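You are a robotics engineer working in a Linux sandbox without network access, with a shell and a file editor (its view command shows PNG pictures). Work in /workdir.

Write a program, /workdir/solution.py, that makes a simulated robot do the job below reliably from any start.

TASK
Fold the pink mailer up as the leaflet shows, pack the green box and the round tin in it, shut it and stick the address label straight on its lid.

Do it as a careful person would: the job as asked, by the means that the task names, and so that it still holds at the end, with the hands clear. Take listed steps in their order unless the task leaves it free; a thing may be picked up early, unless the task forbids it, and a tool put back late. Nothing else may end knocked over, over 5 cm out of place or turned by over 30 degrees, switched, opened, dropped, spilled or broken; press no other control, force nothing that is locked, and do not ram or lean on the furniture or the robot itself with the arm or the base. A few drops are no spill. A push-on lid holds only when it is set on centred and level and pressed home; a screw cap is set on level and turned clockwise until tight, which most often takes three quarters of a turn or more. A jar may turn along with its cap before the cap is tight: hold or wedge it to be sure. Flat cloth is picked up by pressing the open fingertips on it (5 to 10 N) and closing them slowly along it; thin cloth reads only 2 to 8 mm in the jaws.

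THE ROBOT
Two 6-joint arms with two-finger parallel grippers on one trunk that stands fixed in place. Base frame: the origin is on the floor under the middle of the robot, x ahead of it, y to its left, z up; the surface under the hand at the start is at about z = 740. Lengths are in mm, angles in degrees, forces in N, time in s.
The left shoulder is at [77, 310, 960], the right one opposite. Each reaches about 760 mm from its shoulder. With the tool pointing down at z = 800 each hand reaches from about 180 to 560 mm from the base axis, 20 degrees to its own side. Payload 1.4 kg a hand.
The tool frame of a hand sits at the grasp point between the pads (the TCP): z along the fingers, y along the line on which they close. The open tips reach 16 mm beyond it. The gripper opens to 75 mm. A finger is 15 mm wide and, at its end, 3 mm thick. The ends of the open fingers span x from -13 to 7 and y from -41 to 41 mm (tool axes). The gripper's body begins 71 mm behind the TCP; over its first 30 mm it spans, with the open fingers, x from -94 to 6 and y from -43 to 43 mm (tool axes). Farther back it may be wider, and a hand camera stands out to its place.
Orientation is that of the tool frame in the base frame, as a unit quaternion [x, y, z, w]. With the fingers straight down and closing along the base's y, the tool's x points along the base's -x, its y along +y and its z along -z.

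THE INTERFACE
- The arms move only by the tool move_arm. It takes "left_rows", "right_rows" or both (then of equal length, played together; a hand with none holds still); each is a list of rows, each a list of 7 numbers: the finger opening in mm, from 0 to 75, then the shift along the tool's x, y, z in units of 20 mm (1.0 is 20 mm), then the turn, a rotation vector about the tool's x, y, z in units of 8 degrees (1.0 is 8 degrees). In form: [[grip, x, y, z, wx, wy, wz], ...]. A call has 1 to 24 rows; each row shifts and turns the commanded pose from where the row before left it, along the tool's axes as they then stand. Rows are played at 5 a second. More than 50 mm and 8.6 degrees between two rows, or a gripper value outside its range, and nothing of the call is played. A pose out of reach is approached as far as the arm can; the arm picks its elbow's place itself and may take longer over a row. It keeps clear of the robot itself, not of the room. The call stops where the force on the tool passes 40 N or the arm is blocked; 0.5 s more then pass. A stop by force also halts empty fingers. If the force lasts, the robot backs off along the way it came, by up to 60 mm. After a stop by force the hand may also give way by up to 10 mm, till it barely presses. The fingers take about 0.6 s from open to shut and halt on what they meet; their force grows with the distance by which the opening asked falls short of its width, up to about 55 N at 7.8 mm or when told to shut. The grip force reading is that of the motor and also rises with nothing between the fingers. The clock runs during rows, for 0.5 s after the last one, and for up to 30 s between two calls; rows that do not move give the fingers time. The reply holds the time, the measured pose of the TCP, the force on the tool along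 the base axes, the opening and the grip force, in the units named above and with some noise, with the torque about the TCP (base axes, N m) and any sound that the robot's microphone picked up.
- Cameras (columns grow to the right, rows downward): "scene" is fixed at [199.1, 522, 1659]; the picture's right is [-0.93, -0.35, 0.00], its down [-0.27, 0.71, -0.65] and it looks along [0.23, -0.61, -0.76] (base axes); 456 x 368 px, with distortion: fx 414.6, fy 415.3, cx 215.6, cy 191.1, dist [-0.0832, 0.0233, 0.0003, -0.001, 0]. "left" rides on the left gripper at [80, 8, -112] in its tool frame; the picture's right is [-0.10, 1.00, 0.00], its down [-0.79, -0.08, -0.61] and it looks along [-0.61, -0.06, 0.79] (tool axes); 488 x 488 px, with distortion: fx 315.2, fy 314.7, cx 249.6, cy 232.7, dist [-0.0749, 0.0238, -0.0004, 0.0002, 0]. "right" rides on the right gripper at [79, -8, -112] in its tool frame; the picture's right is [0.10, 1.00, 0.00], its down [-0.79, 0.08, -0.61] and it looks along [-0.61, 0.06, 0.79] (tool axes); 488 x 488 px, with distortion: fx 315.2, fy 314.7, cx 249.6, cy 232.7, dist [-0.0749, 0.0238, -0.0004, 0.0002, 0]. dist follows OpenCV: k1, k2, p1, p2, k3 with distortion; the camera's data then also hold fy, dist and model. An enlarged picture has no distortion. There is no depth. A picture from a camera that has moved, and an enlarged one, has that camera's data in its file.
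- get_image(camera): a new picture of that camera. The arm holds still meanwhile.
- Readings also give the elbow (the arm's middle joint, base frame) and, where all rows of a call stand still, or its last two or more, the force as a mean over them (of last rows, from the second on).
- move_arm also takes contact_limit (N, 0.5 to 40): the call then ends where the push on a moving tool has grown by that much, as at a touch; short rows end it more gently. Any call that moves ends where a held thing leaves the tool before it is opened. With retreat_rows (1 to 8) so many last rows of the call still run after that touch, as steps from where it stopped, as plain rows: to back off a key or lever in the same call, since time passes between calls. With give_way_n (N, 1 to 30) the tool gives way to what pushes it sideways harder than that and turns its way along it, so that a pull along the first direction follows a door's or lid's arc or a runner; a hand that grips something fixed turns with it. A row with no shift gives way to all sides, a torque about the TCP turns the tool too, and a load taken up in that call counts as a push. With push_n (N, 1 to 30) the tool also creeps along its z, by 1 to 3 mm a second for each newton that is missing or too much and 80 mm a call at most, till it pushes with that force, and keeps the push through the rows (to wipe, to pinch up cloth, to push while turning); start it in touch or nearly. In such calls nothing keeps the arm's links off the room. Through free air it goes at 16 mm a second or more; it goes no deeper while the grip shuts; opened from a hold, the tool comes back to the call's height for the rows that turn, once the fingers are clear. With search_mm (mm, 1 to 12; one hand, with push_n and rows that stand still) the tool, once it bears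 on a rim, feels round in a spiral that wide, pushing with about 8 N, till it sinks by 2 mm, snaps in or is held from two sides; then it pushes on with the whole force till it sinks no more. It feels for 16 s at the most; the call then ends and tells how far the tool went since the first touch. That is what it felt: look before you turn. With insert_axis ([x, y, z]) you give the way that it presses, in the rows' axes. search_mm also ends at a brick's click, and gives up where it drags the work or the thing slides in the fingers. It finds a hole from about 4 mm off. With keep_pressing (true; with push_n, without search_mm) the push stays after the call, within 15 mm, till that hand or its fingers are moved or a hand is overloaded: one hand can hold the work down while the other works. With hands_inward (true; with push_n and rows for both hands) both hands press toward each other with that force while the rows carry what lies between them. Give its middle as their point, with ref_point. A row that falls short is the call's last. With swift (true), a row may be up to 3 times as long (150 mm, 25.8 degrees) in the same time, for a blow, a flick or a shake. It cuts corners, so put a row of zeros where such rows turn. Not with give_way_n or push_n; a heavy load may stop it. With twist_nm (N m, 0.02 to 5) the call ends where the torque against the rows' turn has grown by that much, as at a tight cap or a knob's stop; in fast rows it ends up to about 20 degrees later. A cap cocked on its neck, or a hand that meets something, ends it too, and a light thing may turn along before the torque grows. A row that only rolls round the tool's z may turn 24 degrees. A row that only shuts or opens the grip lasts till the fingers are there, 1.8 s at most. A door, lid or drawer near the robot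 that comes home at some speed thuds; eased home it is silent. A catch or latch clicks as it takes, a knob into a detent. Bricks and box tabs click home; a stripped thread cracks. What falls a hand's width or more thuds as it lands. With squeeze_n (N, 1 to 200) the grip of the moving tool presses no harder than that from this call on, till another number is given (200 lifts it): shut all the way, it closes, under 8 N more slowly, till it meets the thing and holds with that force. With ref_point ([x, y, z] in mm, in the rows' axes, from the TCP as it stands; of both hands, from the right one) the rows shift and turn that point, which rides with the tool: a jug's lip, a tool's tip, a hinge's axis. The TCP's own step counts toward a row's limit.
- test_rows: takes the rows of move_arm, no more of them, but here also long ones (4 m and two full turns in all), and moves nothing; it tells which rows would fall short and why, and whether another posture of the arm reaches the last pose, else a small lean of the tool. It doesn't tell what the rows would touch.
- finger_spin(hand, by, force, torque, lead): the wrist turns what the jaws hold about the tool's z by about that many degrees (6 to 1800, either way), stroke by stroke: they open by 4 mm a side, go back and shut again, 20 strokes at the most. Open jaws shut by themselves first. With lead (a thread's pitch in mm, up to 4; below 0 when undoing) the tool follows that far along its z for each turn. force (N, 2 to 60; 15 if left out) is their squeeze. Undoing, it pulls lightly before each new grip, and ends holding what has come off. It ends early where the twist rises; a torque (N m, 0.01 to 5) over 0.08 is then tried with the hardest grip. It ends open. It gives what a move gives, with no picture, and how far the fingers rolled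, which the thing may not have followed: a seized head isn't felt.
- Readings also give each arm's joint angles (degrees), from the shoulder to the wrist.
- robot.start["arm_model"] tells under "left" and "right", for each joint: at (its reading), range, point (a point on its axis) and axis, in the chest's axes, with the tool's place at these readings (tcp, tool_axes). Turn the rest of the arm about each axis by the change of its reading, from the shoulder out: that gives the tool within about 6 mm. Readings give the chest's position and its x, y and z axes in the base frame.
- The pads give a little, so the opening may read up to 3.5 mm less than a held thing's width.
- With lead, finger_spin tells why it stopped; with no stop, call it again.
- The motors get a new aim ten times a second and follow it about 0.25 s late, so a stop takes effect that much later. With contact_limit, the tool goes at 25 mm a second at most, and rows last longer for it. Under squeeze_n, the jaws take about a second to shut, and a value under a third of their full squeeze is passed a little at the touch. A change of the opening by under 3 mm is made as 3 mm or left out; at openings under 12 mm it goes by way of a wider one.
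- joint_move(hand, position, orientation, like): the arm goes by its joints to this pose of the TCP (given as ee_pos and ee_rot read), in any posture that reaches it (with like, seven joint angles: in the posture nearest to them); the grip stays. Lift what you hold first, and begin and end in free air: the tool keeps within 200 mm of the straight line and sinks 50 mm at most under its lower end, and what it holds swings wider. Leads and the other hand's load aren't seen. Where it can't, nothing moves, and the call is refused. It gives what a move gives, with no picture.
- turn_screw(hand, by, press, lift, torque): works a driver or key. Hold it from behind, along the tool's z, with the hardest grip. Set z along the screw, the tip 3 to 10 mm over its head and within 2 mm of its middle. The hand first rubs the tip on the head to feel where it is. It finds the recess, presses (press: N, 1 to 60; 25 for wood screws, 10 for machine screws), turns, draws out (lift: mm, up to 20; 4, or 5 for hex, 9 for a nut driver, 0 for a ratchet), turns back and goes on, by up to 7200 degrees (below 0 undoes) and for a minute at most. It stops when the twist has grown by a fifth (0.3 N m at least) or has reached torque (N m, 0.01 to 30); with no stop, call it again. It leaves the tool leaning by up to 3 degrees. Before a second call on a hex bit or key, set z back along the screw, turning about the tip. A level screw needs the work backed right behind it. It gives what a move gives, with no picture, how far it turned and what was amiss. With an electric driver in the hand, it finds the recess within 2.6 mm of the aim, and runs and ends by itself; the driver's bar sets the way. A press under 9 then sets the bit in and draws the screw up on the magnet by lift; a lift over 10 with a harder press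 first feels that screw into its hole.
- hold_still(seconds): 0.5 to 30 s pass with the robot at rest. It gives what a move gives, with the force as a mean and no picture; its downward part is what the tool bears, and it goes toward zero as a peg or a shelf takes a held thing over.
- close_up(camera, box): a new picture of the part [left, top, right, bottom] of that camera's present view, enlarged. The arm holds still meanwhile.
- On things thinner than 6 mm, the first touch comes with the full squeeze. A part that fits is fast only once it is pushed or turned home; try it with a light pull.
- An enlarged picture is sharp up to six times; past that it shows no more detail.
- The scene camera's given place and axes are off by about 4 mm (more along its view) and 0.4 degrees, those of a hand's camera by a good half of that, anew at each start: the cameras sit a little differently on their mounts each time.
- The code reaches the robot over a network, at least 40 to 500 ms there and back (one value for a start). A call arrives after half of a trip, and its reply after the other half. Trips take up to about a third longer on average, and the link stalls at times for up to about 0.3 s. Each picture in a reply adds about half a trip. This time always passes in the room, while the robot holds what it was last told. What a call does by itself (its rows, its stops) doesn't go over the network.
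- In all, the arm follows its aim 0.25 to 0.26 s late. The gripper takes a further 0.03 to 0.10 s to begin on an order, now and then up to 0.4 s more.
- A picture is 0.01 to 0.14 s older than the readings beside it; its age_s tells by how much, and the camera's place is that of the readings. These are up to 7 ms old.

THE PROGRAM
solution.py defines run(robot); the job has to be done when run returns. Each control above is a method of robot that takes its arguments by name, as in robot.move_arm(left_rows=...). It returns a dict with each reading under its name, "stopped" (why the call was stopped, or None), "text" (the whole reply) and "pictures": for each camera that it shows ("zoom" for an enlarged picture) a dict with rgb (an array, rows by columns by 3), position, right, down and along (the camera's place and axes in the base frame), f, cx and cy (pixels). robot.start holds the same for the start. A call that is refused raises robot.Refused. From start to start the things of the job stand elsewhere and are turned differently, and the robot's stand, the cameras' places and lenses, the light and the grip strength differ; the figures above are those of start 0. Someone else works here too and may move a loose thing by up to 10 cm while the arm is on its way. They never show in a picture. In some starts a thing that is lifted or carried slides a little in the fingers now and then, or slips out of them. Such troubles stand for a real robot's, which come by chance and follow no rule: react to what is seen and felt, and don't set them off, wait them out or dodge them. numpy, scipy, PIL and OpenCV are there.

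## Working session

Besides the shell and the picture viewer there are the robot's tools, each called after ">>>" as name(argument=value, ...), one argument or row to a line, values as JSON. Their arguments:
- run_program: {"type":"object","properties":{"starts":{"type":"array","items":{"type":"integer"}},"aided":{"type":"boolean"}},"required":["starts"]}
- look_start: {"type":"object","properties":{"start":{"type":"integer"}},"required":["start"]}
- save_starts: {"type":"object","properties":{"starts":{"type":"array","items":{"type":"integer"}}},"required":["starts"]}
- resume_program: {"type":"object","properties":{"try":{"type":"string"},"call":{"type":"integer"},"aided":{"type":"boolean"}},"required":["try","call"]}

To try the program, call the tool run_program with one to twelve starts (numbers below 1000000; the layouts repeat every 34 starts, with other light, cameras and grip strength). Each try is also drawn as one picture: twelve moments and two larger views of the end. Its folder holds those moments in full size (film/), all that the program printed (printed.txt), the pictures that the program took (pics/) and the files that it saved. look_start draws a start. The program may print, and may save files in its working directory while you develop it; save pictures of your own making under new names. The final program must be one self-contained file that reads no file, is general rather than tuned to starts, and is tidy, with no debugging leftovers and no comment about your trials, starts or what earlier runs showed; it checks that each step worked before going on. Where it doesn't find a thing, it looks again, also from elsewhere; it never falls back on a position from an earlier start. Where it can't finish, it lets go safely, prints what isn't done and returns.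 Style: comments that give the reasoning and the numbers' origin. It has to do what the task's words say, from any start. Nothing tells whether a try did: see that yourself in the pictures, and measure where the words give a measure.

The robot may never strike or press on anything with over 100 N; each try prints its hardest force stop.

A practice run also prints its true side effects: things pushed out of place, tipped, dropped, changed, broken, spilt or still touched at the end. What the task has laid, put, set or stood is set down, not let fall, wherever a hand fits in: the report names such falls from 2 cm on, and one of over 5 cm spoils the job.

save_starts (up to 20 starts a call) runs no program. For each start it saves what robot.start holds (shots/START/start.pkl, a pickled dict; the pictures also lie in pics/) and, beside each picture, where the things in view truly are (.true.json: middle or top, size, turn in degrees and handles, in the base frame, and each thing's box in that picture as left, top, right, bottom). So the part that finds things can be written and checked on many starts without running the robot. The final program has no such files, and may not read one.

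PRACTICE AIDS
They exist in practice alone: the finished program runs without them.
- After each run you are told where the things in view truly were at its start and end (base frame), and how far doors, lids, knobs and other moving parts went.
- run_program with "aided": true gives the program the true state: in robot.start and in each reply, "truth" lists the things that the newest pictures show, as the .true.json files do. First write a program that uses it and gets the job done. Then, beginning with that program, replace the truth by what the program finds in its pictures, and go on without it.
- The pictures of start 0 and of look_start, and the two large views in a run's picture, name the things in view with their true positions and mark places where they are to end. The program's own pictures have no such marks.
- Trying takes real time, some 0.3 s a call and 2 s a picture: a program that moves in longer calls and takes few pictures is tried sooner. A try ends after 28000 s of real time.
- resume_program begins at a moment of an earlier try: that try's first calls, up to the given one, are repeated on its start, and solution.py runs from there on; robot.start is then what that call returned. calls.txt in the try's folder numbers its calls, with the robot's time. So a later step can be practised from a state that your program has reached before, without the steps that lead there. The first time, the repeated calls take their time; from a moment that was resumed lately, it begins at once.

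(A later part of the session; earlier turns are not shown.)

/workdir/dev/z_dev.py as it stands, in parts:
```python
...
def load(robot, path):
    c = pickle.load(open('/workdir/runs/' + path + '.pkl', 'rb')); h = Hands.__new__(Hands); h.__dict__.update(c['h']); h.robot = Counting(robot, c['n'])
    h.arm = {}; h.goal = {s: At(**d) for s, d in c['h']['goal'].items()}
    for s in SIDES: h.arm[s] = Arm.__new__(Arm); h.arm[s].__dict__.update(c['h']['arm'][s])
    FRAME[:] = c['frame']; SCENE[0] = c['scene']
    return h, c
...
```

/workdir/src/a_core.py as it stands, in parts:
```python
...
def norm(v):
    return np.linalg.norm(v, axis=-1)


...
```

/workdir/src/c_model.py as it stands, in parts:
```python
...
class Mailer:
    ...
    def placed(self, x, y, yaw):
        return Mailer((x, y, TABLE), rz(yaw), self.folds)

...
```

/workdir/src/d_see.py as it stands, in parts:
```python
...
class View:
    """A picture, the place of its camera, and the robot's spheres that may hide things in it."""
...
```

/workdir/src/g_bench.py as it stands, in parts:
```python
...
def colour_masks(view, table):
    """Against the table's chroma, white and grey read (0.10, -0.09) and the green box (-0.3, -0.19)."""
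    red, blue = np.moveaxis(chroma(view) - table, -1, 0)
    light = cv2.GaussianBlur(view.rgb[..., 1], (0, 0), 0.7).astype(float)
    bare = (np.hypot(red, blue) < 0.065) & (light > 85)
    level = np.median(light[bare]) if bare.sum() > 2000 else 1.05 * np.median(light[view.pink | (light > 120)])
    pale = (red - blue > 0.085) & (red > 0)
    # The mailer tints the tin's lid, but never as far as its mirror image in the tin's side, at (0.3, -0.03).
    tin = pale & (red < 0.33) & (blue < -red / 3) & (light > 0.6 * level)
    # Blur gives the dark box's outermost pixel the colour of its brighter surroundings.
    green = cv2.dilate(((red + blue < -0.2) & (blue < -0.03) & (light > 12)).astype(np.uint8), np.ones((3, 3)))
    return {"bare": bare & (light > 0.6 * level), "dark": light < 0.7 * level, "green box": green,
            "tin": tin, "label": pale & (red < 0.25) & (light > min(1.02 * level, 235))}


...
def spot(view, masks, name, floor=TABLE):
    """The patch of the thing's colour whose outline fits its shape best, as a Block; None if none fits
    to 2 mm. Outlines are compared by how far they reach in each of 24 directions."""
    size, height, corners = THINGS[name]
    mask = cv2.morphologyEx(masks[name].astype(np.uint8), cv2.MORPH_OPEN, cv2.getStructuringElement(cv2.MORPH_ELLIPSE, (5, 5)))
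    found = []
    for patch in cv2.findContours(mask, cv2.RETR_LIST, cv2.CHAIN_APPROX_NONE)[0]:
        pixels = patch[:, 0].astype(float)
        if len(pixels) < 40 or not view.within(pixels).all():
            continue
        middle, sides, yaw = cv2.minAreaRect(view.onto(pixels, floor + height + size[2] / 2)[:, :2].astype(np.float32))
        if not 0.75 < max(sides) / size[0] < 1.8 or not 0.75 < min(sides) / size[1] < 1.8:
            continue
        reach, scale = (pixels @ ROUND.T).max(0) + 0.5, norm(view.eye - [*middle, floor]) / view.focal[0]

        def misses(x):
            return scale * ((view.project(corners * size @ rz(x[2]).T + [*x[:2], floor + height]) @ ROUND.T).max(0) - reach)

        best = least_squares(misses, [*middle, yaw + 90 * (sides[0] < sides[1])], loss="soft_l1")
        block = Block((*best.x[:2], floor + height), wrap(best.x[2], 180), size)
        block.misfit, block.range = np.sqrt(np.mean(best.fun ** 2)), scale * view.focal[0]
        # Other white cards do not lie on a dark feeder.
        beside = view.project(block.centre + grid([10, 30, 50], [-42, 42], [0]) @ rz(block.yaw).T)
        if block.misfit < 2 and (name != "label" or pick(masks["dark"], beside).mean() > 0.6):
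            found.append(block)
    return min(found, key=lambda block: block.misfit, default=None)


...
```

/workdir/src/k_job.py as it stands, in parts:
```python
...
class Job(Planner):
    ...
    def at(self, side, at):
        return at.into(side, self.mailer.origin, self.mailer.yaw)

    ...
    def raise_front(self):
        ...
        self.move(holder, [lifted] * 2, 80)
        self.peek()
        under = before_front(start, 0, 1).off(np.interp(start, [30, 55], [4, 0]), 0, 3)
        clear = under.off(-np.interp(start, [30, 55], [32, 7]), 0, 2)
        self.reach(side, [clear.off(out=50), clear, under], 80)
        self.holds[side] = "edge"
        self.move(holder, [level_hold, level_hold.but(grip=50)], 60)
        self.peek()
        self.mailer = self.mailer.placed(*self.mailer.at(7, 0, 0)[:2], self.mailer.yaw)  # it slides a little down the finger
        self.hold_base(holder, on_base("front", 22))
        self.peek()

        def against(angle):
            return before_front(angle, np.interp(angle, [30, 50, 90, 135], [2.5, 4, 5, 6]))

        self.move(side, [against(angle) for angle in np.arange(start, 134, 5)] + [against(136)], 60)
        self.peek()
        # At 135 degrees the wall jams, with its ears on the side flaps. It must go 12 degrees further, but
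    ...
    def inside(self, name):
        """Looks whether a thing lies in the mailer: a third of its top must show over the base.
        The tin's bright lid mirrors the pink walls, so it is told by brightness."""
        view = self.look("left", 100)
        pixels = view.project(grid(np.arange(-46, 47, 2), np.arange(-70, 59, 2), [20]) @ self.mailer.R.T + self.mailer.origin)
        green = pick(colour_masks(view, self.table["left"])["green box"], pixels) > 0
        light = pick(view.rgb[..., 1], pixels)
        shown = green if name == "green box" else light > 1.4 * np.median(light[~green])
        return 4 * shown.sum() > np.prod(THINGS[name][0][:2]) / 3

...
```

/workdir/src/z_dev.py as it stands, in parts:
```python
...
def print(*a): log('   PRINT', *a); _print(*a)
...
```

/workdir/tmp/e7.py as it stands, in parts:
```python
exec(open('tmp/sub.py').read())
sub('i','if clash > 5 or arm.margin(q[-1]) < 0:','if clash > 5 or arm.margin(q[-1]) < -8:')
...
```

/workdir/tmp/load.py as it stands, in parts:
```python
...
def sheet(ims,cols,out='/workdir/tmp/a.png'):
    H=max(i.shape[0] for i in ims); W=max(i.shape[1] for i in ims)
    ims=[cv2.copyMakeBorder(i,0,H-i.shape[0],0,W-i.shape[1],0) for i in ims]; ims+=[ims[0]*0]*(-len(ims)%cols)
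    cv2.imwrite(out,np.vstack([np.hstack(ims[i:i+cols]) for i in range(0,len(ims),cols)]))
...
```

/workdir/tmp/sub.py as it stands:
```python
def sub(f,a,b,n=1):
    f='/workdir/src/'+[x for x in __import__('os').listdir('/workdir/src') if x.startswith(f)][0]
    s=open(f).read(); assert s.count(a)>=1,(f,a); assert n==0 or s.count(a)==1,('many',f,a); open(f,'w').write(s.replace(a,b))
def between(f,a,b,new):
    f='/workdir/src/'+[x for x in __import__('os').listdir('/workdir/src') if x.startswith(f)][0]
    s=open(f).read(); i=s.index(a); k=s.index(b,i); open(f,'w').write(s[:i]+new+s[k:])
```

```bash
cd /workdir; cp -r src old/src_ctx14a; cat > tmp/e1.py <<'E'
exec(open('tmp/sub.py').read())
sub('g','''    return {"bare": bare & (light > 0.6 * level), "dark": light < 0.7 * level, "green box": green,
            "tin": tin, "label": pale & (red < 0.25) & (light > min(1.02 * level, 235))}
''','''    # In warm light the table is nearly as pale as paper, which is then told by its brightness.
    label = [(red < 0.25) & white for white in (pale & (light > min(1.02 * level, 235)), light > 1.15 * level, light > 1.3 * level)]
    return {"bare": bare & (light > 0.6 * level), "dark": light < 0.7 * level, "green box": [green],
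            "tin": [tin & pale, tin & (red - blue > 0.05)], "label": label}
''')
sub('g','''    tin = pale & (red < 0.33) &''','''    tin = (red > 0) & (red < 0.33) &''')
sub('g','''    mask = cv2.morphologyEx(masks[name].astype(np.uint8), cv2.MORPH_OPEN, cv2.getStructuringElement(cv2.MORPH_ELLIPSE, (5, 5)))
    found = []
    for patch in cv2.findContours(mask, cv2.RETR_LIST, cv2.CHAIN_APPROX_NONE)[0]:
''','''    disc, found = cv2.getStructuringElement(cv2.MORPH_ELLIPSE, (5, 5)), []
    opened = [cv2.morphologyEx(mask.astype(np.uint8), cv2.MORPH_OPEN, disc) for mask in masks[name]]
    for patch in (patch for mask in opened for patch in cv2.findContours(mask, cv2.RETR_LIST, cv2.CHAIN_APPROX_NONE)[0]):
''')
sub('k','''self.table["left"])["green box"], pixels)''','''self.table["left"])["green box"][0], pixels)''')
sub('k','''        self.mailer = self.mailer.placed(*self.mailer.at(7, 0, 0)[:2], self.mailer.yaw)  # it slides a little down the finger
''','''        # A wall that was flat slides a little down the finger.
        self.mailer = self.mailer.placed(*self.mailer.at(np.interp(front, [10, 55], [7, -2]), 0, 0)[:2], self.mailer.yaw)
''')
E
python3 tmp/e1.py; cat > tmp/lab2.py <<'E'
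exec(open('tmp/load.py').read())
import pickle,os
class Any: pass
class U(pickle.Unpickler):
    def persistent_load(s,k):
        if isinstance(k,tuple): return None
        return None if k=='robot' else globals().get(k,Any)
from collections import Counter
tot=Counter()
for r in sorted(glob.glob('runs/10[5-9]_*'))[int(sys.argv[1])::2]:
    if not os.path.exists(r+'/ck0.pkl'): continue
    j,d=U(open(r+'/ck0.pkl','rb')).load()
    row={}
    for name,side,tn in (('label','right','address label'),('tin','left','round tin')):
        t=d['truth'].get(tn)
        if t is None: continue
        c=Counter(); fs=sorted(glob.glob(f'{r}/pics/*_{side}.png'))
        fs=fs[9:16]+(fs[-4:] if name=='label' else [])
        for f in fs:
            p=json.load(open(f[:-3]+'json')); p['rgb']=cv2.imread(f)[...,::-1].copy()
            if p['rgb'].shape[:2]!=(488,488): continue
            v=View(p,np.zeros((0,4))); m=colour_masks(v,j.table[side])
            for k,mm in list(enumerate(m[name]))+[('all',None)]:
                b=spot(v,m if mm is None else dict(m,**{name:[mm]}),name)
                if b:
                    good=norm(b.centre[:2]-t['centre'][:2])<60
                    c[(k,good)]+=1; tot[(name,k,good)]+=1
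                    if not good and k=='all': print('   FALSE',f,name,b.centre,round(b.misfit,2),t['centre'])
        row[name]=' '.join(f"{c[(k,True)]}" for k in list(range(len(m[name])))+['all'])
    print(r,row)
print(sorted(tot.items(),key=str))
E
(python3 tmp/lab2.py 0 > tmp/o0.txt & python3 tmp/lab2.py 1 > tmp/o1.txt; wait); cat tmp/o0.txt tmp/o1.txt | cut -c1-300
```

```text
   FALSE runs/105_start274/pics/026_left.png tin [546.18 388.21 748.5 ] 1.01 [609.0, 404.0, 748.0]
runs/105_start274 {'label': '0 0 0 0', 'tin': '2 1 2'}
runs/105_start281 {'label': '0 0 0 0', 'tin': '4 4 4'}
runs/105_start287 {'label': '1 1 0 1', 'tin': '1 1 1'}
runs/105_start299 {'label': '2 1 0 2', 'tin': '2 0 2'}
runs/105_start303 {'label': '1 0 0 1', 'tin': '2 0 2'}
runs/106_start306 {'label': '0 1 2 2', 'tin': '4 4 4'}
runs/106_start310 {'label': '3 0 0 3', 'tin': '1 1 1'}
runs/106_start312 {'label': '2 1 1 2', 'tin': '3 2 3'}
   FALSE runs/106_start316/pics/433_right.png label [380.57 344.78 815.3 ] 1.8 [389.0, -299.0, 815.0]
   FALSE runs/106_start316/pics/445_right.png label [381.43 341.82 815.3 ] 1.46 [389.0, -299.0, 815.0]
runs/106_start316 {'label': '0 0 0 0', 'tin': '3 3 3'}
runs/106_start325 {'label': '2 2 2 2', 'tin': '4 4 4'}
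runs/106_start336 {'label': '1 3 2 3', 'tin': '4 4 4'}
runs/108_start348 {'label': '0 0 0 0', 'tin': '3 2 3'}
runs/108_start352 {'label': '2 1 0 2', 'tin': '4 3 4'}
   FALSE runs/108_start356/pics/130_left.png tin [ 594.4 -313.7  748.5] 1.82 [359.0, 327.0, 748.0]
runs/108_start356 {'label': '2 3 2 3', 'tin': '1 1 1'}
runs/108_start360 {'label': '0 1 1 1', 'tin': '0 0 0'}
runs/108_start362 {'label': '2 1 0 2', 'tin': '1 1 1'}
runs/108_start364 {'label': '2 2 0 2', 'tin': '2 1 2'}
runs/109_start346 {'label': '3 3 0 3', 'tin': '3 2 3'}
runs/109_start359 {'label': '1 1 0 1', 'tin': '4 4 4'}
runs/109_start369 {'label': '4 2 0 4', 'tin': '3 2 3'}
runs/109_start372 {'label': '1 2 0 2', 'tin': '2 1 2'}
runs/109_start385 {'label': '0 0 0 0', 'tin': '4 3 4'}
runs/109_start390 {'label': '2 2 0 2', 'tin': '1 1 1'}
[(('label', 'all', np.False_), 2), (('label', 'all', np.True_), 38), (('label', 0, np.False_), 2), (('label', 0, np.True_), 31), (('label', 1, np.True_), 27), (('label', 2, np.True_), 10), (('tin', 'all', np.False_), 2), (('tin', 'all', np.True_), 58), (('tin', 0, np.False_), 2), (('tin', 0, np.True
runs/105_start277 {'label': '1 1 1 2', 'tin': '1 0 1'}
runs/105_start282 {'label': '0 0 0 0', 'tin': '3 3 3'}
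runs/105_start291 {'label': '0 0 0 0', 'tin': '3 3 3'}
   FALSE runs/105_start302/pics/125_left.png tin [477.7  158.57 748.5 ] 1.33 [413.0, 131.0, 748.0]
runs/105_start302 {'label': '5 3 3 5', 'tin': '3 2 3'}
runs/105_start305 {'label': '2 0 0 2', 'tin': '6 6 6'}
   FALSE runs/106_start308/pics/026_left.png tin [545.91 387.28 748.5 ] 1.22 [609.0, 404.0, 748.0]
runs/106_start308 {'label': '1 1 0 1', 'tin': '2 1 2'}
runs/106_start311 {'label': '1 1 1 2', 'tin': '1 1 1'}
runs/106_start315 {'label': '0 0 0 0', 'tin': '4 4 4'}
runs/106_start321 {'label': '2 2 1 2', 'tin': '1 1 1'}
runs/106_start333 {'label': '2 2 1 2', 'tin': '3 0 3'}
runs/106_start339 {'label': '1 0 0 1', 'tin': '6 5 6'}
runs/108_start347 {'label': '2 2 0 2', 'tin': '5 5 5'}
runs/108_start351 {'label': '0 0 0 0', 'tin': '5 3 5'}
runs/108_start353 {'label': '2 0 0 2', 'tin': '1 0 1'}
runs/108_start358 {'label': '2 1 0 2', 'tin': '3 2 3'}
runs/108_start361 {'label': '0 0 0 0', 'tin': '3 0 3'}
runs/108_start363 {'label': '2 2 2 3', 'tin': '3 1 3'}
runs/109_start340 {'label': '2 2 1 3', 'tin': '5 5 5'}
runs/109_start349 {'label': '0 0 0 0', 'tin': '5 4 5'}
runs/109_start365 {'label': '3 3 1 3', 'tin': '2 2 2'}
runs/109_start370 {'label': '5 5 4 5', 'tin': '4 3 4'}
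   FALSE runs/109_start381/pics/079_left.png tin [374.37 308.51 748.5 ] 1.02 [390.0, 248.0, 748.0]
runs/109_start381 {'label': '3 3 0 3', 'tin': '4 4 4'}
   FALSE runs/109_start386/pics/485_right.png label [429.24 519.99 815.3 ] 1.73 [458.0, -166.0, 815.0]
runs/109_start386 {'label': '3 2 1 3', 'tin': '4 4 4'}
[(('label', 'all', np.False_), 1), (('label', 'all', np.True_), 43), (('label', 0, np.False_), 1), (('label', 0, np.True_), 39), (('label', 1, np.True_), 30), (('label', 2, np.False_), 1), (('label', 2, np.True_), 16), (('tin', 'all', np.False_), 3), (('tin', 'all', np.True_), 77), (('tin', 0, np.Fa
```

```bash
cd /workdir; cat > tmp/lab3.py <<'E'
exec(open('tmp/load.py').read())
import pickle,os
class Any: pass
class U(pickle.Unpickler):
    def persistent_load(s,k):
        if isinstance(k,tuple): return None
        return None if k=='robot' else globals().get(k,Any)
r='runs/109_start349'; j,d=U(open(r+'/ck0.pkl','rb')).load()
for n in ('064','559','563','565','567','569','571','583','585'):
    f=f'{r}/pics/{n}_right.png'; p=json.load(open(f[:-3]+'json')); p['rgb']=cv2.imread(f)[...,::-1].copy()
    v=View(p,np.zeros((0,4))); m=colour_masks(v,j.table['right'])
    print(n,[(b and (np.round(b.centre[:2]),round(b.yaw),round(b.misfit,1),round(b.range))) for b in [spot(v,dict(m,label=[mm]),'label') for mm in m['label']]])
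E
python3 tmp/lab3.py; cat src/a_core.py | head -60; cat src/e_hands.py
```

```text
064 [None, None, None]
559 [None, None, None]
563 [None, (array([ 435., -198.]), -15, np.float64(1.9), 393), None]
565 [None, None, None]
567 [None, None, None]
569 [None, None, None]
571 [None, None, None]
583 [None, (array([ 436., -197.]), -15, np.float64(1.9), 393), None]
585 [None, None, None]
import re
from contextlib import suppress

import cv2
import numpy as np
from scipy.ndimage import distance_transform_edt, map_coordinates
from scipy.optimize import least_squares
from scipy.spatial import cKDTree
from scipy.spatial.transform import Rotation

SIDES = ("left", "right")
SIGN = {"left": 1, "right": -1}
OTHER = {"left": "right", "right": "left"}
UP = np.array([0.0, 0.0, 1.0])
TABLE = 740.0
TIP = 16.0  # the fingertips reach this far beyond the TCP


class Failed(Exception):
    """A step that cannot be finished; the text says why."""


# ---------------------------------------------------------------------------- geometry
# All of it works on single values and on stacks of them. Angles are in degrees.

def vec(*x):
    return np.array(x, float)


def norm(v):
    return np.linalg.norm(v, axis=-1)


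def unit(v):
    return v / np.maximum(norm(v), 1e-9)[..., None]


def cross(a, b):
    a, b = np.asarray(a, float), np.asarray(b, float)
    return a[..., [1, 2, 0]] * b[..., [2, 0, 1]] - a[..., [2, 0, 1]] * b[..., [1, 2, 0]]


def apply(R, v):
    return (R @ np.asarray(v, float)[..., None])[..., 0]


def inverse(R):
    return np.swapaxes(R, -1, -2)


def sind(a):
    return np.sin(np.radians(a))


def cosd(a):
    return np.cos(np.radians(a))


def atand(y, x):
    return np.degrees(np.arctan2(y, x))


# ---------------------------------------------------------------------------- moving

class At:
    """A point of a hand's way: the middle between the fingertips, the tool's axes, the opening, and
    the force (N) and torque (N mm) that the fingertips are to exert there."""

    def __init__(self, tip, R, grip, push=(0, 0, 0), twist=(0, 0, 0)):
        self.tip, self.R, self.grip = np.array(tip, float), R, grip
        self.push, self.twist = np.array(push, float), np.array(twist, float)

    def but(self, **changes):
        return At(**vars(self) | changes)

    def off(self, *shift, out=0.0, grip=None):
        """Without force, shifted, and drawn back along the fingers by `out`."""
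        return At(self.tip + (shift or 0) - out * self.R[:, 2], self.R, self.grip if grip is None else grip)

    def into(self, side, origin, yaw):
        """A point of a left hand's way in a thing's own axes, as this hand's in the base frame."""
        mirror = np.diag([1, SIGN[side], 1])
        M = rz(yaw) @ mirror
        return At(origin + M @ self.tip, M @ self.R @ mirror, self.grip, M @ self.push, SIGN[side] * M @ self.twist)

    def towards(self, goal, share):
        a, b = vars(self), vars(goal)
        return At(R=self.R @ turn(share * turn_of(self.R.T @ goal.R)), **{k: a[k] + share * (b[k] - a[k]) for k in a if k != "R"})


def stack(way, name):
    return np.array([getattr(at, name) for at in way], float)


class Track:
    """One row for each way point, with the joint angles to command there."""

    def __init__(self, arm, way, rests=None):
        if rests is None:
            rests = arm.nearest(arm.solve(stack(way, "tip"), stack(way, "R")), stack(way, "tip"))
        self.way, self.aims = way, arm.allowed(rests + arm.lead(rests, stack(way, "push"), stack(way, "twist")))


class Hands:
    """Moves both hands and takes their pictures, in true (calibrated) coordinates."""

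    FRICTION = vec(0.12, 0.38, 0.35, 0.25, 0.2, 0.17)  # degrees by which each joint trails when it moves

    def __init__(self, robot):
        self.robot, self.reply, self.heard, self.short = robot, robot.start, "", 0
        self.arm = {side: Arm(robot.start, side) for side in SIDES}
        self.goal = {side: At(*self.pose(side), self.width(side)) for side in SIDES}
        # The last command is the wished joint angles, plus friction's lag on the side `slack` (-1 to 1)
        # to which each joint last moved, plus a trim for what the joints are found to be off besides.
        self.aim, self.wish, self.slack, self.trim = ({side: np.zeros(6) for side in SIDES} for _ in range(4))
        self.adrift = set()
        for side in SIDES:
            self.anchor(side)

    def joints(self, side):
        return np.array(self.reply[side + "_joint angles"])[Arm.USED]

    def pose(self, side, q=None):
        p, R = self.arm[side].real(self.joints(side) if q is None else q)[:2]
        return p + TIP * R[:, 2], R

    def width(self, side):
        return float(self.reply[side + "_width"])

    def spheres(self, side):
        return arm_at(self.arm[side].real(self.joints(side)), self.width(side))

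    def halted(self, side):
        """After a stop the command is the pose that was measured then, a few millimetres from this one."""
        self.aim[side] = self.wish[side] = self.joints(side)
        self.goal[side] = At(*self.pose(side), self.goal[side].grip)
        self.adrift.add(side)

    def anchor(self, side):
        """Rows are steps from the last command. In free air, a joint move makes that known exactly."""
        self.halted(side)
        p, R = self.arm[side].chain(self.aim[side])[:2]
        with suppress(self.robot.Refused):
            self.reply = self.robot.joint_move(hand=side, position=p.tolist(), like=np.insert(self.aim[side], 2, 0).tolist(),
                                               orientation=Rotation.from_matrix(R).as_quat().tolist())
            self.adrift.remove(side)

    def commands(self, side, wishes):
        slacks = []
        for step in np.diff(np.vstack([self.wish[side], wishes]), axis=0):
            self.slack[side] = (self.slack[side] + step / 0.15).clip(-1, 1)
            slacks.append(self.slack[side])
        return self.arm[side].allowed(wishes + self.trim[side] + self.FRICTION * slacks)

    def retrim(self, side):
        """For a hand that has come to rest in free air: the next move makes up for what it is off."""
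        miss = self.wish[side] - self.joints(side)
        self.trim[side] = (self.trim[side] + 0.5 * miss * (np.abs(self.slack[side]) == 1)).clip(-1.5, 1.5)
        self.wish[side] = self.joints(side)

    def track(self, side, way, speed):
        """Straight lines through the way points. A newton moves the command by up to 7 mm, so a
        change of force is spread over several rows too."""
        rows, here = [], self.goal[side]
        for goal in way:
            n = int(np.ceil(max(norm(goal.tip - here.tip) / (0.2 * speed), norm(turn_of(here.R.T @ goal.R)) / 7,
                                norm(goal.push - here.push) / 2.5, 1) - 1e-3))
            rows += [here.towards(goal, (k + 1) / n) for k in range(n)]
            here = goal
        return Track(self.arm[side], rows)

    def play(self, tracks, **options):
        """Plays tracks for one hand or both together. Gives the number of rows that are left when
        the robot stops early, and why it did. A row that falls a little short ends only its call."""
        first, length = 0, max(len(track.way) for track in tracks.values())
        while first < length:
            rows, aims, numbers = {}, {}, np.arange(first, min(first + 24, length))
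            for side, track in tracks.items():
                k = numbers.clip(0, len(track.way) - 1)
                aims[side] = np.vstack([self.aim[side], self.commands(side, track.aims[k])])
                p, R = self.arm[side].chain(aims[side])[:2]
                back = inverse(R[:-1])
                rows[side + "_rows"] = np.c_[stack(track.way, "grip")[k].clip(0, 75), apply(back, np.diff(p, axis=0)) / 20,
                                             turn_of(back @ R[1:]) / 8]
            steps = np.vstack(list(rows.values()))
            if norm(steps[:, 1:4]).max() > 2.45 or norm(steps[:, 4:]).max() > 1.06:
                options = options | {"swift": True}
            try:
                self.reply = self.robot.move_arm(**{name: r.tolist() for name, r in rows.items()}, **options)
            except self.robot.Refused as why:
                return length - first, str(why)
            text = self.reply["text"]
            self.heard += "".join(re.findall(r"heard:.*", text))
            stop, short = re.search(r"stopped in row (\d+).*", text), re.search(r"out of reach.*?row (\d+).*short by ([\d.]+).*", text)
            played = min(int((stop or short)[1]), len(numbers)) if stop or short else len(numbers)
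            first += played
            for side, track in tracks.items():
                k, (before, last) = min(first, len(track.way)) - 1, aims[side][played - 1:played + 1]
                self.aim[side], self.wish[side], self.goal[side] = last, track.aims[k], track.way[k]
                if f"{side} hand out of reach" in text and short:  # the command stays where the arm could get to
                    step = 20 * norm(rows[side + "_rows"][played - 1, 1:4])
                    self.aim[side] = last + (before - last) * min(float(short[2]) / max(step, 1), 1)
                    self.adrift.add(side)
            if stop or self.reply["stopped"] and not short:
                for side in SIDES:
                    self.halted(side)
                return length - first + 1, stop[0] if stop else self.reply["stopped"]
            before, self.short = self.short, float(short[2]) if short else 0
            if self.short > max(before + 3, 25):
                return length - first, short[0]
        return 0, None

    def wait(self, seconds):
        self.reply = self.robot.hold_still(seconds=seconds)

    def view(self, camera):
        """A new picture; a hand's camera gets its calibrated place."""
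        view = View(self.robot.get_image(camera=camera)["pictures"][camera], np.vstack([self.spheres(side) for side in SIDES]))
        if camera in SIDES:
            view.side, view.joints = camera, self.joints(camera)
            p, R = self.arm[camera].chain(view.joints)[:2]
            view.mount = R.T @ (view.eye - p), R.T @ view.R
            view.eye, view.R = self.arm[camera].camera(view.joints, view.mount)
        return view
```

```bash
cd /workdir; cat > tmp/lab4.py <<'E'
exec(open('tmp/lab3.py').read().split('for n in')[0])
ims=[]
for n,(x,y) in (('064',(360,135)),('559',(68,155)),('563',(245,155)),('565',(245,150))):
    f=f'{r}/pics/{n}_right.png'; p=json.load(open(f[:-3]+'json')); p['rgb']=cv2.imread(f)[...,::-1].copy()
    v=View(p,np.zeros((0,4))); m=colour_masks(v,j.table['right'])
    crop=lambda a: cv2.resize(a[y-65:y+65,x-65:x+65],None,fx=2.5,fy=2.5,interpolation=cv2.INTER_NEAREST)
    disc=cv2.getStructuringElement(cv2.MORPH_ELLIPSE,(5,5))
    ims.append(crop(p['rgb'][...,::-1]))
    for mm in m['label']: ims.append(crop(cv2.cvtColor((mm*100+155*cv2.morphologyEx(mm.astype(np.uint8),cv2.MORPH_OPEN,disc)).astype(np.uint8),cv2.COLOR_GRAY2BGR)))
sheet(ims,4)
E
python3 tmp/lab4.py
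```

```text
(no output)
```

View /workdir/tmp/a.png

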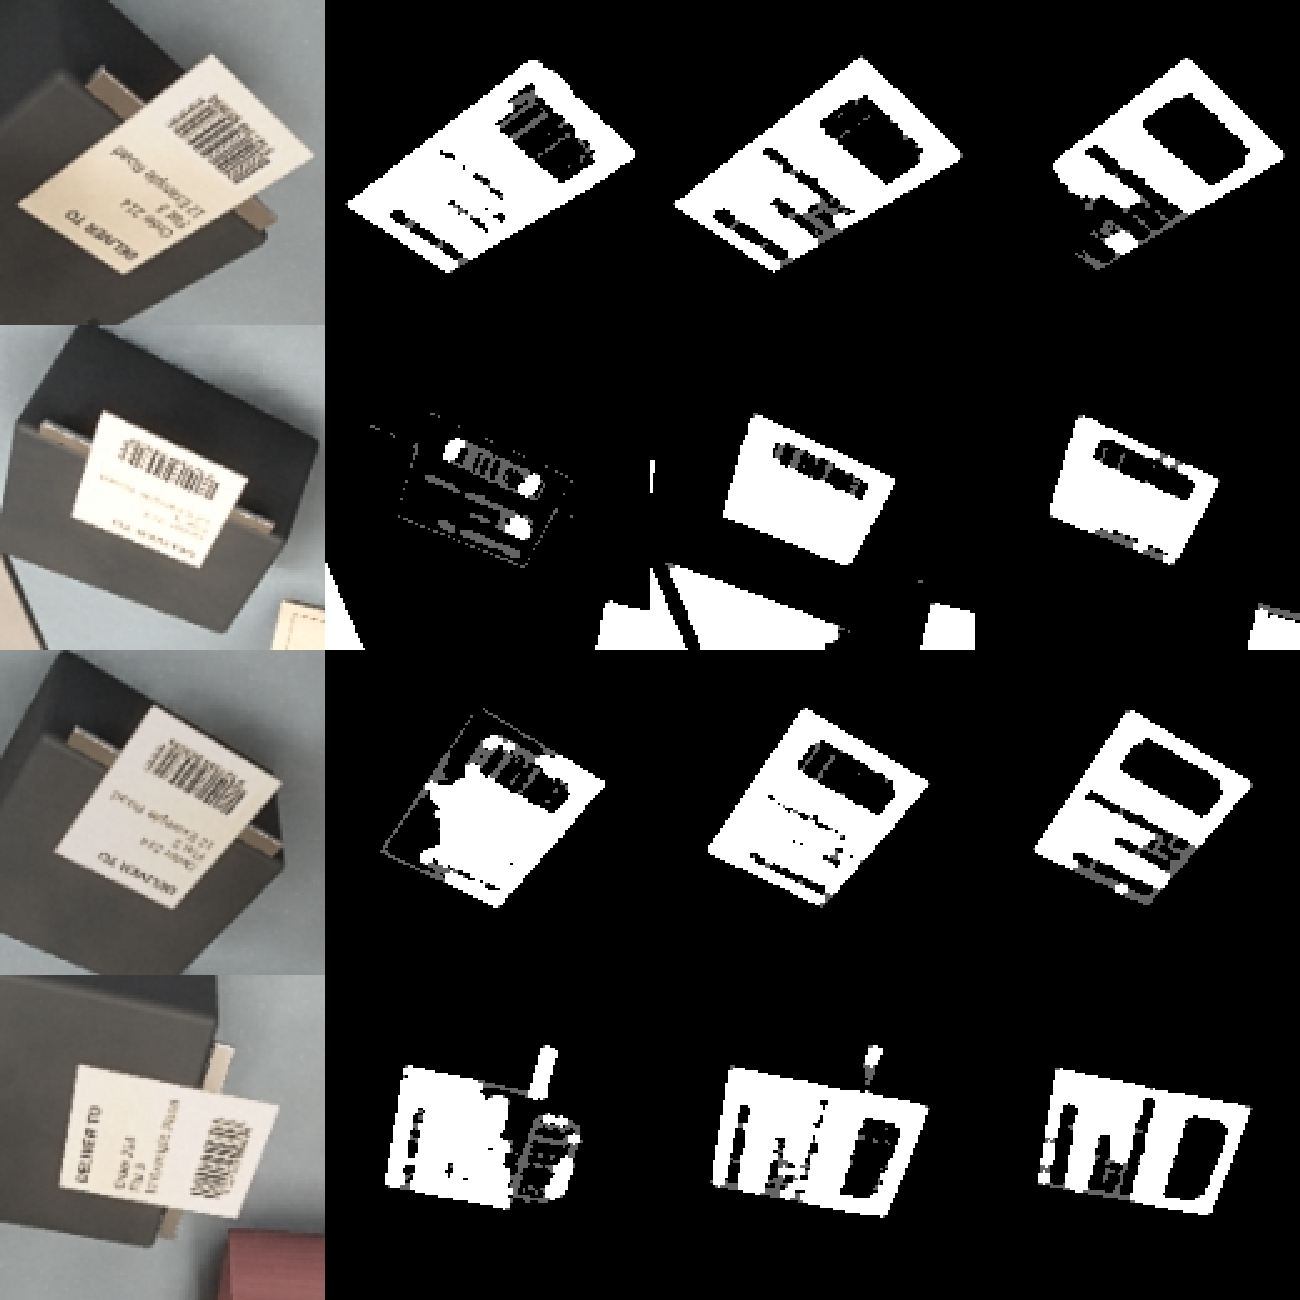

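```bash
cd /workdir; sed -n 60,215p src/a_core.py; cat src/b_shape.py src/f_calibrate.py src/j_planner.py
```

```text
    return np.degrees(np.arctan2(y, x))


def wrap(a, period=360):
    return (a + period / 2) % period - period / 2


def turn(rotvec):
    """Rotation matrix of a rotation vector."""
    w = np.radians(np.asarray(rotvec, float))
    a = norm(w)[..., None, None] / np.pi
    K = cross(np.eye(3), w[..., None, :])
    return np.eye(3) + np.sinc(a) * K + 0.5 * np.sinc(a / 2) ** 2 * (K @ K)


def turn_of(R):
    return Rotation.from_matrix(R).as_rotvec(degrees=True)


def rx(a):
    return turn(np.multiply.outer(a, [1, 0, 0]))


def ry(a):
    return turn(np.multiply.outer(a, [0, 1, 0]))


def rz(a):
    return turn(np.multiply.outer(a, UP))


def held(az, pitch=0.0, lean=0.0):
    """A hand's orientation: fingers down with the camera's side facing the bearing az, then its top
    tipped by pitch towards that side, and the whole leant by lean towards az + 90."""
    return rz(az) @ rx(-lean) @ ry(pitch) @ np.diag([1.0, -1.0, -1.0])


def grid(*axes):
    return np.stack(np.meshgrid(*axes, indexing="ij"), -1).reshape(-1, len(axes)).astype(float)


# ---------------------------------------------------------------------------- the arms

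class Arm:
    """One arm's kinematics: as the motors read it, and as it truly stands."""

    USED = [0, 1, 3, 4, 5, 6]  # the third of the seven listed joints does not move
    # The errors that calibration finds, with the spread expected of each: joint zeros (degrees),
    # sag (degrees per N m of gravity), play towards the side that gravity pulls to (degrees),
    # the mount's tilt and shift, and the camera's turn and shift on the gripper.
    SPREAD = np.r_[[1.5] * 3, [3.5] * 3, 0.01, 0.06, 0.1, 0.15, 0.15, 0.01, [0.03] * 3, [0.1] * 3,
                   0.4, 0.5, 0.1, [10.0] * 3, [0.25] * 3, [2.0] * 3]
    USUAL = np.r_[[0.0] * 6, 0.0, 0.03, 0.05, 0.25, 0.2, 0.0, [0.0] * 3, [0.1] * 3,
                  0.0, -0.7, 0.0, [0.0] * 9]
    STIFFNESS = vec(80, 80, 80, 10, 10, 10)  # N m per radian, from the joints' lag under a push

    def __init__(self, start, side):
        model, chest = start["arm_model"][side], np.array(start["chest position"], float)
        self.at = np.array(model["at"])[self.USED]
        self.range = np.array(model["range"])[self.USED]
        self.points = np.array(model["point"])[self.USED] + chest
        self.axes = unit(np.array(model["axis"])[self.USED])
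        self.tcp = np.array(model["tcp"]) + chest
        self.tool = Rotation.from_matrix(np.array(model["tool_axes"]).T).as_matrix()
        self.errors = self.USUAL.copy()
        # With the upper arm upright and the rest pointing ahead, the links' sizes can be read off.
        p, R, P, A = self.chain(vec(0, 0, 90, 0, 90, 0))
        wrist = vec(P[4, 0], P[4, 1], P[5, 2])
        self.wrist = R.T @ (wrist - p)
        self.shoulder = P[1, 0] - P[0, 0], P[1, 2]
        self.links = norm(P[2] - P[1]), norm(P[3] - P[2]), wrist[0] - P[3, 0]
        self.bend = atand(P[3, 2] - P[2, 2], P[3, 0] - P[2, 0])
        self.sense = np.sign([A[0, 2], A[4, 2], A[5, 0]])

    def chain(self, q):
        """TCP, tool axes, and each joint's point and axis at the joint readings q."""
        steps = turn(self.axes * (q - self.at)[..., None])
        R, t, points, axes = np.eye(3), np.zeros(q.shape[:-1] + (3,)), [], []
        for k, (point, axis) in enumerate(zip(self.points, self.axes)):
            points.append(R @ point + t)
            R = R @ steps[..., k, :, :]
            axes.append(R @ axis)
            t = points[-1] - R @ point
        return R @ self.tcp + t, R @ self.tool, np.stack(points, -2), np.stack(axes, -2)

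    def real(self, q, errors=None):
        """Like chain, with the calibrated errors. The links' masses are rough; calibration scales them."""
        e = self.errors if errors is None else errors
        p, R, P, A = self.chain(q)
        middles = np.concatenate([(P[..., :4, :] + P[..., 1:5, :]) / 2, P[..., 5:, :],
                                  (p + R @ vec(-38, 0, -100))[..., None, :]], -2)
        borne = np.triu(np.ones((6, 6))) * 9.81e-3 * vec(0, 1.3, 1.0, 0.45, 0.4, 0.7)
        load = (A * cross(borne @ middles - P * borne.sum(1)[:, None], -UP)).sum(-1)
        p, R, P, A = self.chain(q + e[:6] + e[6:12] * load + e[12:18] * np.tanh(load / 0.05))
        Q = turn(e[18:21])
        t = self.points[0] + e[21:24] - Q @ self.points[0]
        return p @ Q.T + t, Q @ R, P @ Q.T + t, A @ Q.T

    def camera(self, q, mount, errors=None):
        """The true place and axes of the hand's camera, from its given ones in the tool's axes."""
        e = self.errors if errors is None else errors
        p, R = self.real(q, e)[:2]
        return p + apply(R, mount[0] + e[27:30]), R @ turn(e[24:27]) @ mount[1]

    def ideal(self, p, R):
        """Joint angles of the faultless arm, elbow up. A pose too far off gets an overstretched elbow."""
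        upper, fore, hand = self.links
        wrist = p + R @ self.wrist - self.points[0] * [1, 1, 0]
        bearing = atand(wrist[..., 1], wrist[..., 0])
        L = rz(-bearing) @ R
        pitch, yaw = atand(L[..., 0, 2], L[..., 2, 2]) % 360, np.degrees(np.arcsin(L[..., 1, 2].clip(-1, 1)))
        x = apply(rz(-yaw) @ ry(90 - pitch), L[..., 0])
        out = norm(wrist[..., :2]) - hand * sind(pitch) - self.shoulder[0]
        up = wrist[..., 2] - hand * cosd(pitch) - self.shoulder[1]
        cosine = (out ** 2 + up ** 2 - upper ** 2 - fore ** 2) / (2 * upper * fore)
        elbow = np.degrees(np.arccos(cosine.clip(-1, 1)))
        lift = atand(out, up) - atand(fore * sind(elbow), upper + fore * cosd(elbow))
        elbow = elbow + self.bend
        return np.stack([self.sense[0] * bearing, lift, elbow - 100 * (cosine - 1).clip(0),
                         wrap(pitch - lift - elbow), 90 + self.sense[1] * yaw,
                         self.sense[2] * atand(x[..., 1], -x[..., 2])], -1)

    def solve(self, tip, R, rounds=4):
        """Joint readings at which the fingertips truly have this pose."""
        q = wanted = self.ideal(tip - TIP * R[..., 2], R)
        for _ in range(rounds):
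            q = q + wrap(wanted - self.ideal(*self.real(q)[:2])).clip(-12, 12)
        return np.where(wanted[..., 2:3] < self.bend + 8, wanted, q)

    def lead(self, q, push, twist=(0, 0, 0)):
        """The joints are springs: for a force at the fingertips the command must run ahead this far.
        The robot takes a hand that is 25 degrees behind its command for blocked, so 20 is the limit."""
        p, R, P, A = self.chain(q)
        torque = apply(cross(A, (p + TIP * R[..., 2])[..., None, :] - P), push) + apply(A, twist)
        lead = np.degrees(torque / 1000 / self.STIFFNESS)
        return lead * 20 / np.maximum(norm(apply(inverse(A), lead)), 20)[..., None]

    def allowed(self, q):
        """The nearest joint angles that the arm can take."""
        return q.clip(np.maximum(self.range[:, 0] + 0.5, [-360, -360, self.bend + 6, -360, -360, -360]), self.range[:, 1] - 0.5)

    def nearest(self, q, tip):
        """Where a joint would pass its stop, the fingertips keep their place and give up their bearing."""
        for _ in range(4):
            q = self.allowed(q)
            p, R, P, A = self.real(q)
            p = p + TIP * R[..., 2]
            free = (self.allowed(q + 0.1) > q) & (self.allowed(q - 0.1) < q)
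            J = np.radians(cross(A, p[..., None, :] - P)) * free[..., None]
            q = q + apply(J @ np.linalg.inv(inverse(J) @ J + np.eye(3)), tip - p).clip(-6, 6)
        return self.allowed(q)

    def margin(self, q):
        """Degrees left to the nearest joint stop; a nearly straight elbow counts as one."""
        stops = np.minimum(q - self.range[:, 0], self.range[:, 1] - q).min(-1)
        return np.minimum(stops, (q[..., 2] - self.bend - 12) / 2)


def hand_spheres(opening):
    """The gripper as spheres (x, y, z, radius) in tool axes, from its given size and its outline."""
    out = []
    for z, back, thick in ((12, -7, 3), (4, -14, 4), (-6, -23, 5.5), (-18, -33, 8), (-30, -44, 12),
                           (-43, -58, 17), (-57, -90, 23)):
        r = max(thick / 2, 2.5)
        for x in np.linspace(6 - r, back + r, int((6 - back) / max(1.6 * r, 9)) + 1):
            out += [(x, s * (opening + thick) / 2, z, r) for s in (-1, 1)]
    out += [(x, y, -77, 11) for x in np.linspace(-84, -4, 5) for y in np.linspace(-33, 33, 4)]
    out += [(-44, 0, z, 30) for z in (-105, -130, -155, -180)] + [(-84, 0, -97, 15)]
    out += [(x, 0, -122, 7) for x in (0, 15, 30, 45, 60)] + [(88, 0, -120, 17)]
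    return np.array(out, float)


SHUT, SPREADING = hand_spheres(0), hand_spheres(1) - hand_spheres(0)
# The larger spheres by which the robot keeps the gripper off its own body, fitted to what test_rows refuses.
GUARD = np.array([(94, 0, -125, 14), (-40, 0, -142, 38)] + [(x, s * y, z, r) for s in (-1, 1) for x, y, z, r in (
    (-83, 42, -61, 28), (-7, 34, -53, 37), (-2, 35, -1, 19))], float)


def carried(spheres, p, R):
    """Spheres in tool axes, in the base frame."""
    centres = spheres[..., :3] @ inverse(R) + p[..., None, :]
    return np.concatenate([centres, np.broadcast_to(spheres[..., 3:], centres.shape[:-1] + (1,))], -1)


def hand_at(p, R, opening):
    return carried(SHUT + np.multiply.outer(opening, SPREADING), p, R)


def links_at(p, R, P, A):
    """Spheres of the wrist's motors, the forearm, the elbow and the upper arm, from what Arm.chain gives."""
    elbow, knuckle, axis = P[..., 2, :], P[..., 3, :], A[..., 3, :]
    wrist = p + R @ vec(-44, 0, -167)
    out, ridge = unit(P[..., 4, :] - wrist), unit(cross(knuckle - elbow, axis))
    spheres = [(wrist + out * d, 34) for d in (50, 68)] + [(knuckle + axis * d, 34) for d in (-12, 12)]
    spheres += [((wrist + out * 55) * (1 - f) + (knuckle + out * 25) * f, 26) for f in (0.5, 0.9)]
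    spheres += [((elbow + ridge * 45) * (1 - f) + knuckle * f, 36) for f in np.linspace(0.1, 0.85, 6)]
    spheres += [(elbow * (1 - f) + P[..., 1, :] * f, 48) for f in np.linspace(-0.15, 1, 6)]
    return np.stack([np.concatenate([c, np.full(c.shape[:-1] + (1,), r)], -1) for c, r in spheres], -2)


def arm_at(chain, opening):
    return np.concatenate([hand_at(chain[0], chain[1], opening), links_at(*chain)], -2)


def sphere_gap(a, b):
    squares = (a[..., :3] ** 2).sum(-1)[..., None] + (b[..., :3] ** 2).sum(-1)[..., None, :] - 2 * a[..., :3] @ inverse(b[..., :3])
    return (np.sqrt(squares.clip(0)) - a[..., :, None, 3] - b[..., None, :, 3]).min((-1, -2))


def corner_gap(beyond, spheres):
    """Least gap of spheres whose middles lie so far beyond each face of a square-edged body."""
    return (norm(np.maximum(beyond, 0)) + np.minimum(beyond.max(-1), 0) - spheres[..., 3]).min(-1)


def body_gap(chain):
    """An arm's gap to where the robot refuses to go: the stand's plate (x < 155, z from 800 to 857),
    the post on its axis, and the arm's own shoulder."""
    spheres = np.concatenate([carried(GUARD, *chain[:2]), links_at(*chain)], -2)
    free = spheres[..., :-2, :]
    return np.min([corner_gap(np.abs(free[..., [0, 2]] - [0, 828.5]) - [155, 28.5], free),
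                   (norm(spheres[..., :2]) - spheres[..., 3]).min(-1),
                   sphere_gap(spheres[..., :-14, :], spheres[..., -3:, :])], 0)


class Block:
    """A level box: its middle, the bearing of its first side, and its size."""

    def __init__(self, centre, yaw, size):
        self.centre, self.yaw, self.size = np.array(centre, float), yaw, np.array(size, float)

    def at(self, *offset):
        return self.centre + rz(self.yaw) @ offset

    def gap(self, spheres):
        return corner_gap(np.abs((spheres[..., :3] - self.centre) @ rz(self.yaw)) - self.size / 2, spheres)


def calibrate(arms, sights, place):
    """Finds the arms' errors and the blank's place (x, y, yaw) with which all sights agree. A sight
    is a hand's view with the flat blank fitted to it. Gives the place and each sight's misfit."""
    usual, spread, n = np.tile(Arm.USUAL, 2), np.tile(Arm.SPREAD, 2), len(Arm.USUAL)
    # Besides the fit's own doubt, the joints repeat to about 0.4 mm and 0.1 degrees.
    weights = np.array([np.linalg.cholesky(np.linalg.inv(blank.doubt + np.diag([0.16] * 3 + [0.01] * 3))).T for _, blank in sights])
    seen = np.array([(blank.origin - view.eye) @ view.R for view, blank in sights])
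    turned = np.array([view.R.T @ blank.R for view, blank in sights])
    joints, *mounts = (np.array(part) for part in zip(*[(view.joints, *view.mount) for view, _ in sights]))
    own = [np.array([view.side == side for view, _ in sights]) for side in SIDES]

    def misfits(x):
        eye, R = np.zeros((len(sights), 3)), np.zeros((len(sights), 3, 3))
        for side, k, errors in zip(SIDES, own, np.split(usual + spread * x[3:], 2)):
            eye[k], R[k] = arms[side].camera(joints[k], [part[k] for part in mounts], errors)
        return apply(weights, np.c_[eye + apply(R, seen) - [*x[:2], TABLE], turn_of(R @ turned @ rz(-x[2]))])

    x = np.r_[place, (np.r_[arms["left"].errors, arms["right"].errors] - usual) / spread]
    trust = np.ones((len(sights), 1))
    for _ in range(3):  # a sight that disagrees with the rest loses its weight
        x = least_squares(lambda x: np.r_[(trust * misfits(x)).ravel(), x[3:]], x, method="lm", ftol=1e-3).x
        trust = 1 / np.hypot(1, norm(misfits(x)) / 5)[:, None]
    for side, errors in zip(SIDES, np.split(usual + spread * x[3:], 2)):
        arms[side].errors = errors
    return x[:3], norm(misfits(x))


# ---------------------------------------------------------------------------- choosing places

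LOOSE = ("green box", "tin")


def level(places):
    """Origins on the table and yaws of places (x, y, yaw)."""
    return np.concatenate([places[..., :2], np.full(places.shape[:-1] + (1,), TABLE)], -1), places[..., 2]


def balls(points, radius):
    return np.concatenate([points, np.full(points.shape[:-1] + (1,), radius)], -1)


class Planner(Worker):
    """Finds where the work can be done. Costs are squares of what is missing of a margin: 100 means
    that a joint is at its stop, or that the arm touches something."""

    def strain(self, side, at, skip=()):
        """The cost of a way point, or of a stack of them."""
        arm = self.hands.arm[side]
        q = arm.solve(at.tip, at.R, rounds=1)
        aims = q + np.multiply.outer([0, 0.5, 1] if at.push.any() else [0], arm.lead(q, at.push, at.twist))
        return (shortfall(arm.margin(aims).min(0), 10) ** 2
                + shortfall(body_gap(arm.chain(aims)).min(0), 15) ** 2 / 4
                + shortfall(self.bench.gap(arm_at(arm.real(q), at.grip), skip), 20) ** 2 / 4)

    def brushing(self, side, at):
        """The cost of the arm's coming near the mailer, which even a light touch would push or tip."""
        arm = self.hands.arm[side]
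        return shortfall(self.mailer.gap(arm_at(arm.real(arm.solve(at.tip, at.R, rounds=1)), at.grip)), 12) ** 2

    def cost_here(self, needs, skip=()):
        return sum(self.strain(side, at.into(side, self.mailer.origin, self.mailer.yaw), skip) for side, at in needs)

    def outline(self, places):
        """Points of the mailer's rim if it stood at these places."""
        origins, yaws = level(places)
        rim = (self.mailer.points("rim")[::4] - self.mailer.origin) @ self.mailer.R
        return balls(rim @ inverse(rz(yaws)) + origins[..., None, :], 0)

    def place_costs(self, places, needs, skip):
        """`needs` lists (hand, way point) for the work to come."""
        here, (origins, yaws) = self.mailer.place, level(places)
        cost = sum(self.strain(side, at.into(side, origins, yaws), skip) for side, at in needs)
        # On its way the mailer comes no nearer to anything than it is now, or than 12 mm.
        wanted = min(self.bench.gap(self.outline(here), skip), 12)
        for share, gap in ((0.3, wanted), (0.65, wanted), (1, 12)):
            cost += shortfall(self.bench.gap(self.outline(here + share * (places - here)), skip), gap) ** 2 / 2
        # The base must have the table under it.
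        cost += shortfall(places[:, 0] - 54 * cosd(yaws) - 88 * np.abs(sind(yaws)), self.bench.edge + 5) ** 2 / 4
        # The flat blank and the shut mailer can only be dragged, which hardly turns them.
        cost += (10 if self.mailer.folds["back"] < 30 or self.mailer.folds["lid"] > 80 else 0.1) * np.abs(yaws - here[2])
        return cost + 0.04 * norm(places[:, :2] - here[:2]) + (yaws / 12) ** 2

    def best_place(self, needs, skip=()):
        """The place for the mailer and its cost; it stays where it is unless a move gains something."""
        here = self.mailer.place
        staying = self.place_costs(here[None], needs, skip)[0]
        if staying < 15:
            return here, staying
        coarse = grid(np.arange(260, 440, 30), np.arange(-150, 226, 37.5), np.r_[-24:25:12, here[2]])
        found = [(staying - 12, 0, here)]
        for place in coarse[self.place_costs(coarse, needs, skip).argsort()[:3]]:
            for reach, swing in ((20, 8), (8, 3), (4, 2)):
                places = around(place, reach, reach, swing, swing)
                costs = self.place_costs(places, needs, skip)
                place = places[costs.argmin()]
            found.append((costs.min(), len(found), place))
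        cost, moved, place = min(found)
        return place, cost if moved else staying

    def room(self, place, needs):
        """Spheres that fill what the mailer and the hands take up for this work."""
        here = self.mailer.place
        hands = [at.into(side, *level(place)) for side, at in needs]
        return np.vstack([self.outline(here + share * (place - here)) for share in (0.3, 0.65, 1)]
                         + [hand_at(at.tip - TIP * at.R[:, 2], at.R, at.grip) for at in hands])

    def best_slide(self, name, room):
        """How the left hand best slides a loose thing to where it is in easy reach and out of `room`:
        its fingertips' pose on top of the thing, and the shift."""
        block, shoulder = self.bench.blocks[name], self.hands.arm["left"].points[0]
        top = block.at(0, 0, block.size[2] / 2 - 2)
        shifts = np.c_[grid(np.arange(240, 560, 25), np.arange(100, 520, 25)), np.full(13 * 17, top[2])] - top
        body = balls(block.centre + np.outer([-0.5, 0, 0.5], rz(block.yaw)[:, 0]) * (block.size[0] - block.size[1]), 24)
        out = norm((top + shifts - shoulder)[:, :2])  # the hand's camera sees the table from 240 mm out
        cost = 0.03 * norm(shifts) + (out - out.clip(240, 440)) ** 2 / 25
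        cost += shortfall(top[0] + shifts[:, 0], self.bench.edge + 70) ** 2 / 4
        for share in np.linspace(0.2, 1, 5):
            moved = body + balls(share * shifts, 0)[:, None]
            for gap, now in ((self.bench.gap(moved, [name]), self.bench.gap(body, [name])), (self.mailer.gap(moved), self.mailer.gap(body))):
                cost += shortfall(gap, 25 if share == 1 else min(now, 10)) ** 2 / 2
        cost += shortfall(sphere_gap(moved, room), 45) ** 2 / 8
        shifts, cost = shifts[cost.argsort()[:40]], np.sort(cost)[:40]
        best = None
        for az, pitch in grid([75, 110, 145, 180, 215], [5, 22, 40, 55]):
            at = At(top, held(az, pitch), 22, (0, 0, -5))
            way = at.but(tip=top + np.multiply.outer([0, 0.25, 0.5, 0.75, 1], shifts), R=np.tile(at.R, (5, len(shifts), 1, 1)))
            total = cost + (self.strain("left", way, [name]) + self.brushing("left", way)).max(0) + self.brushing("left", at.off(0, 0, 40))
            if best is None or total.min() < best[0]:
                best = total.min(), at, shifts[total.argmin()]
        return best[1:]

    def best_grip(self, name):
        """The left hand's best pose for gripping a loose thing, its pitch, and its cost."""
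        block = self.bench.blocks[name]
        bearings, pitches = ((block.yaw + vec(0, 180), [0, 10, 20, 30]) if name == "green box" else (np.arange(60, 271, 15), [20]))
        ways = grid(bearings, pitches)
        at = At(np.tile([*block.centre[:2], TABLE + 4], (len(ways), 1)), held(*ways.T), 66)
        cost = 0.2 * ways[:, 1] + sum(self.strain("left", each, [name]) + self.brushing("left", each) for each in (at, at.but(tip=at.tip + 70 * UP)))
        k = cost.argmin()
        return At(at.tip[k], at.R[k], at.grip), ways[k, 1], cost[k]
```

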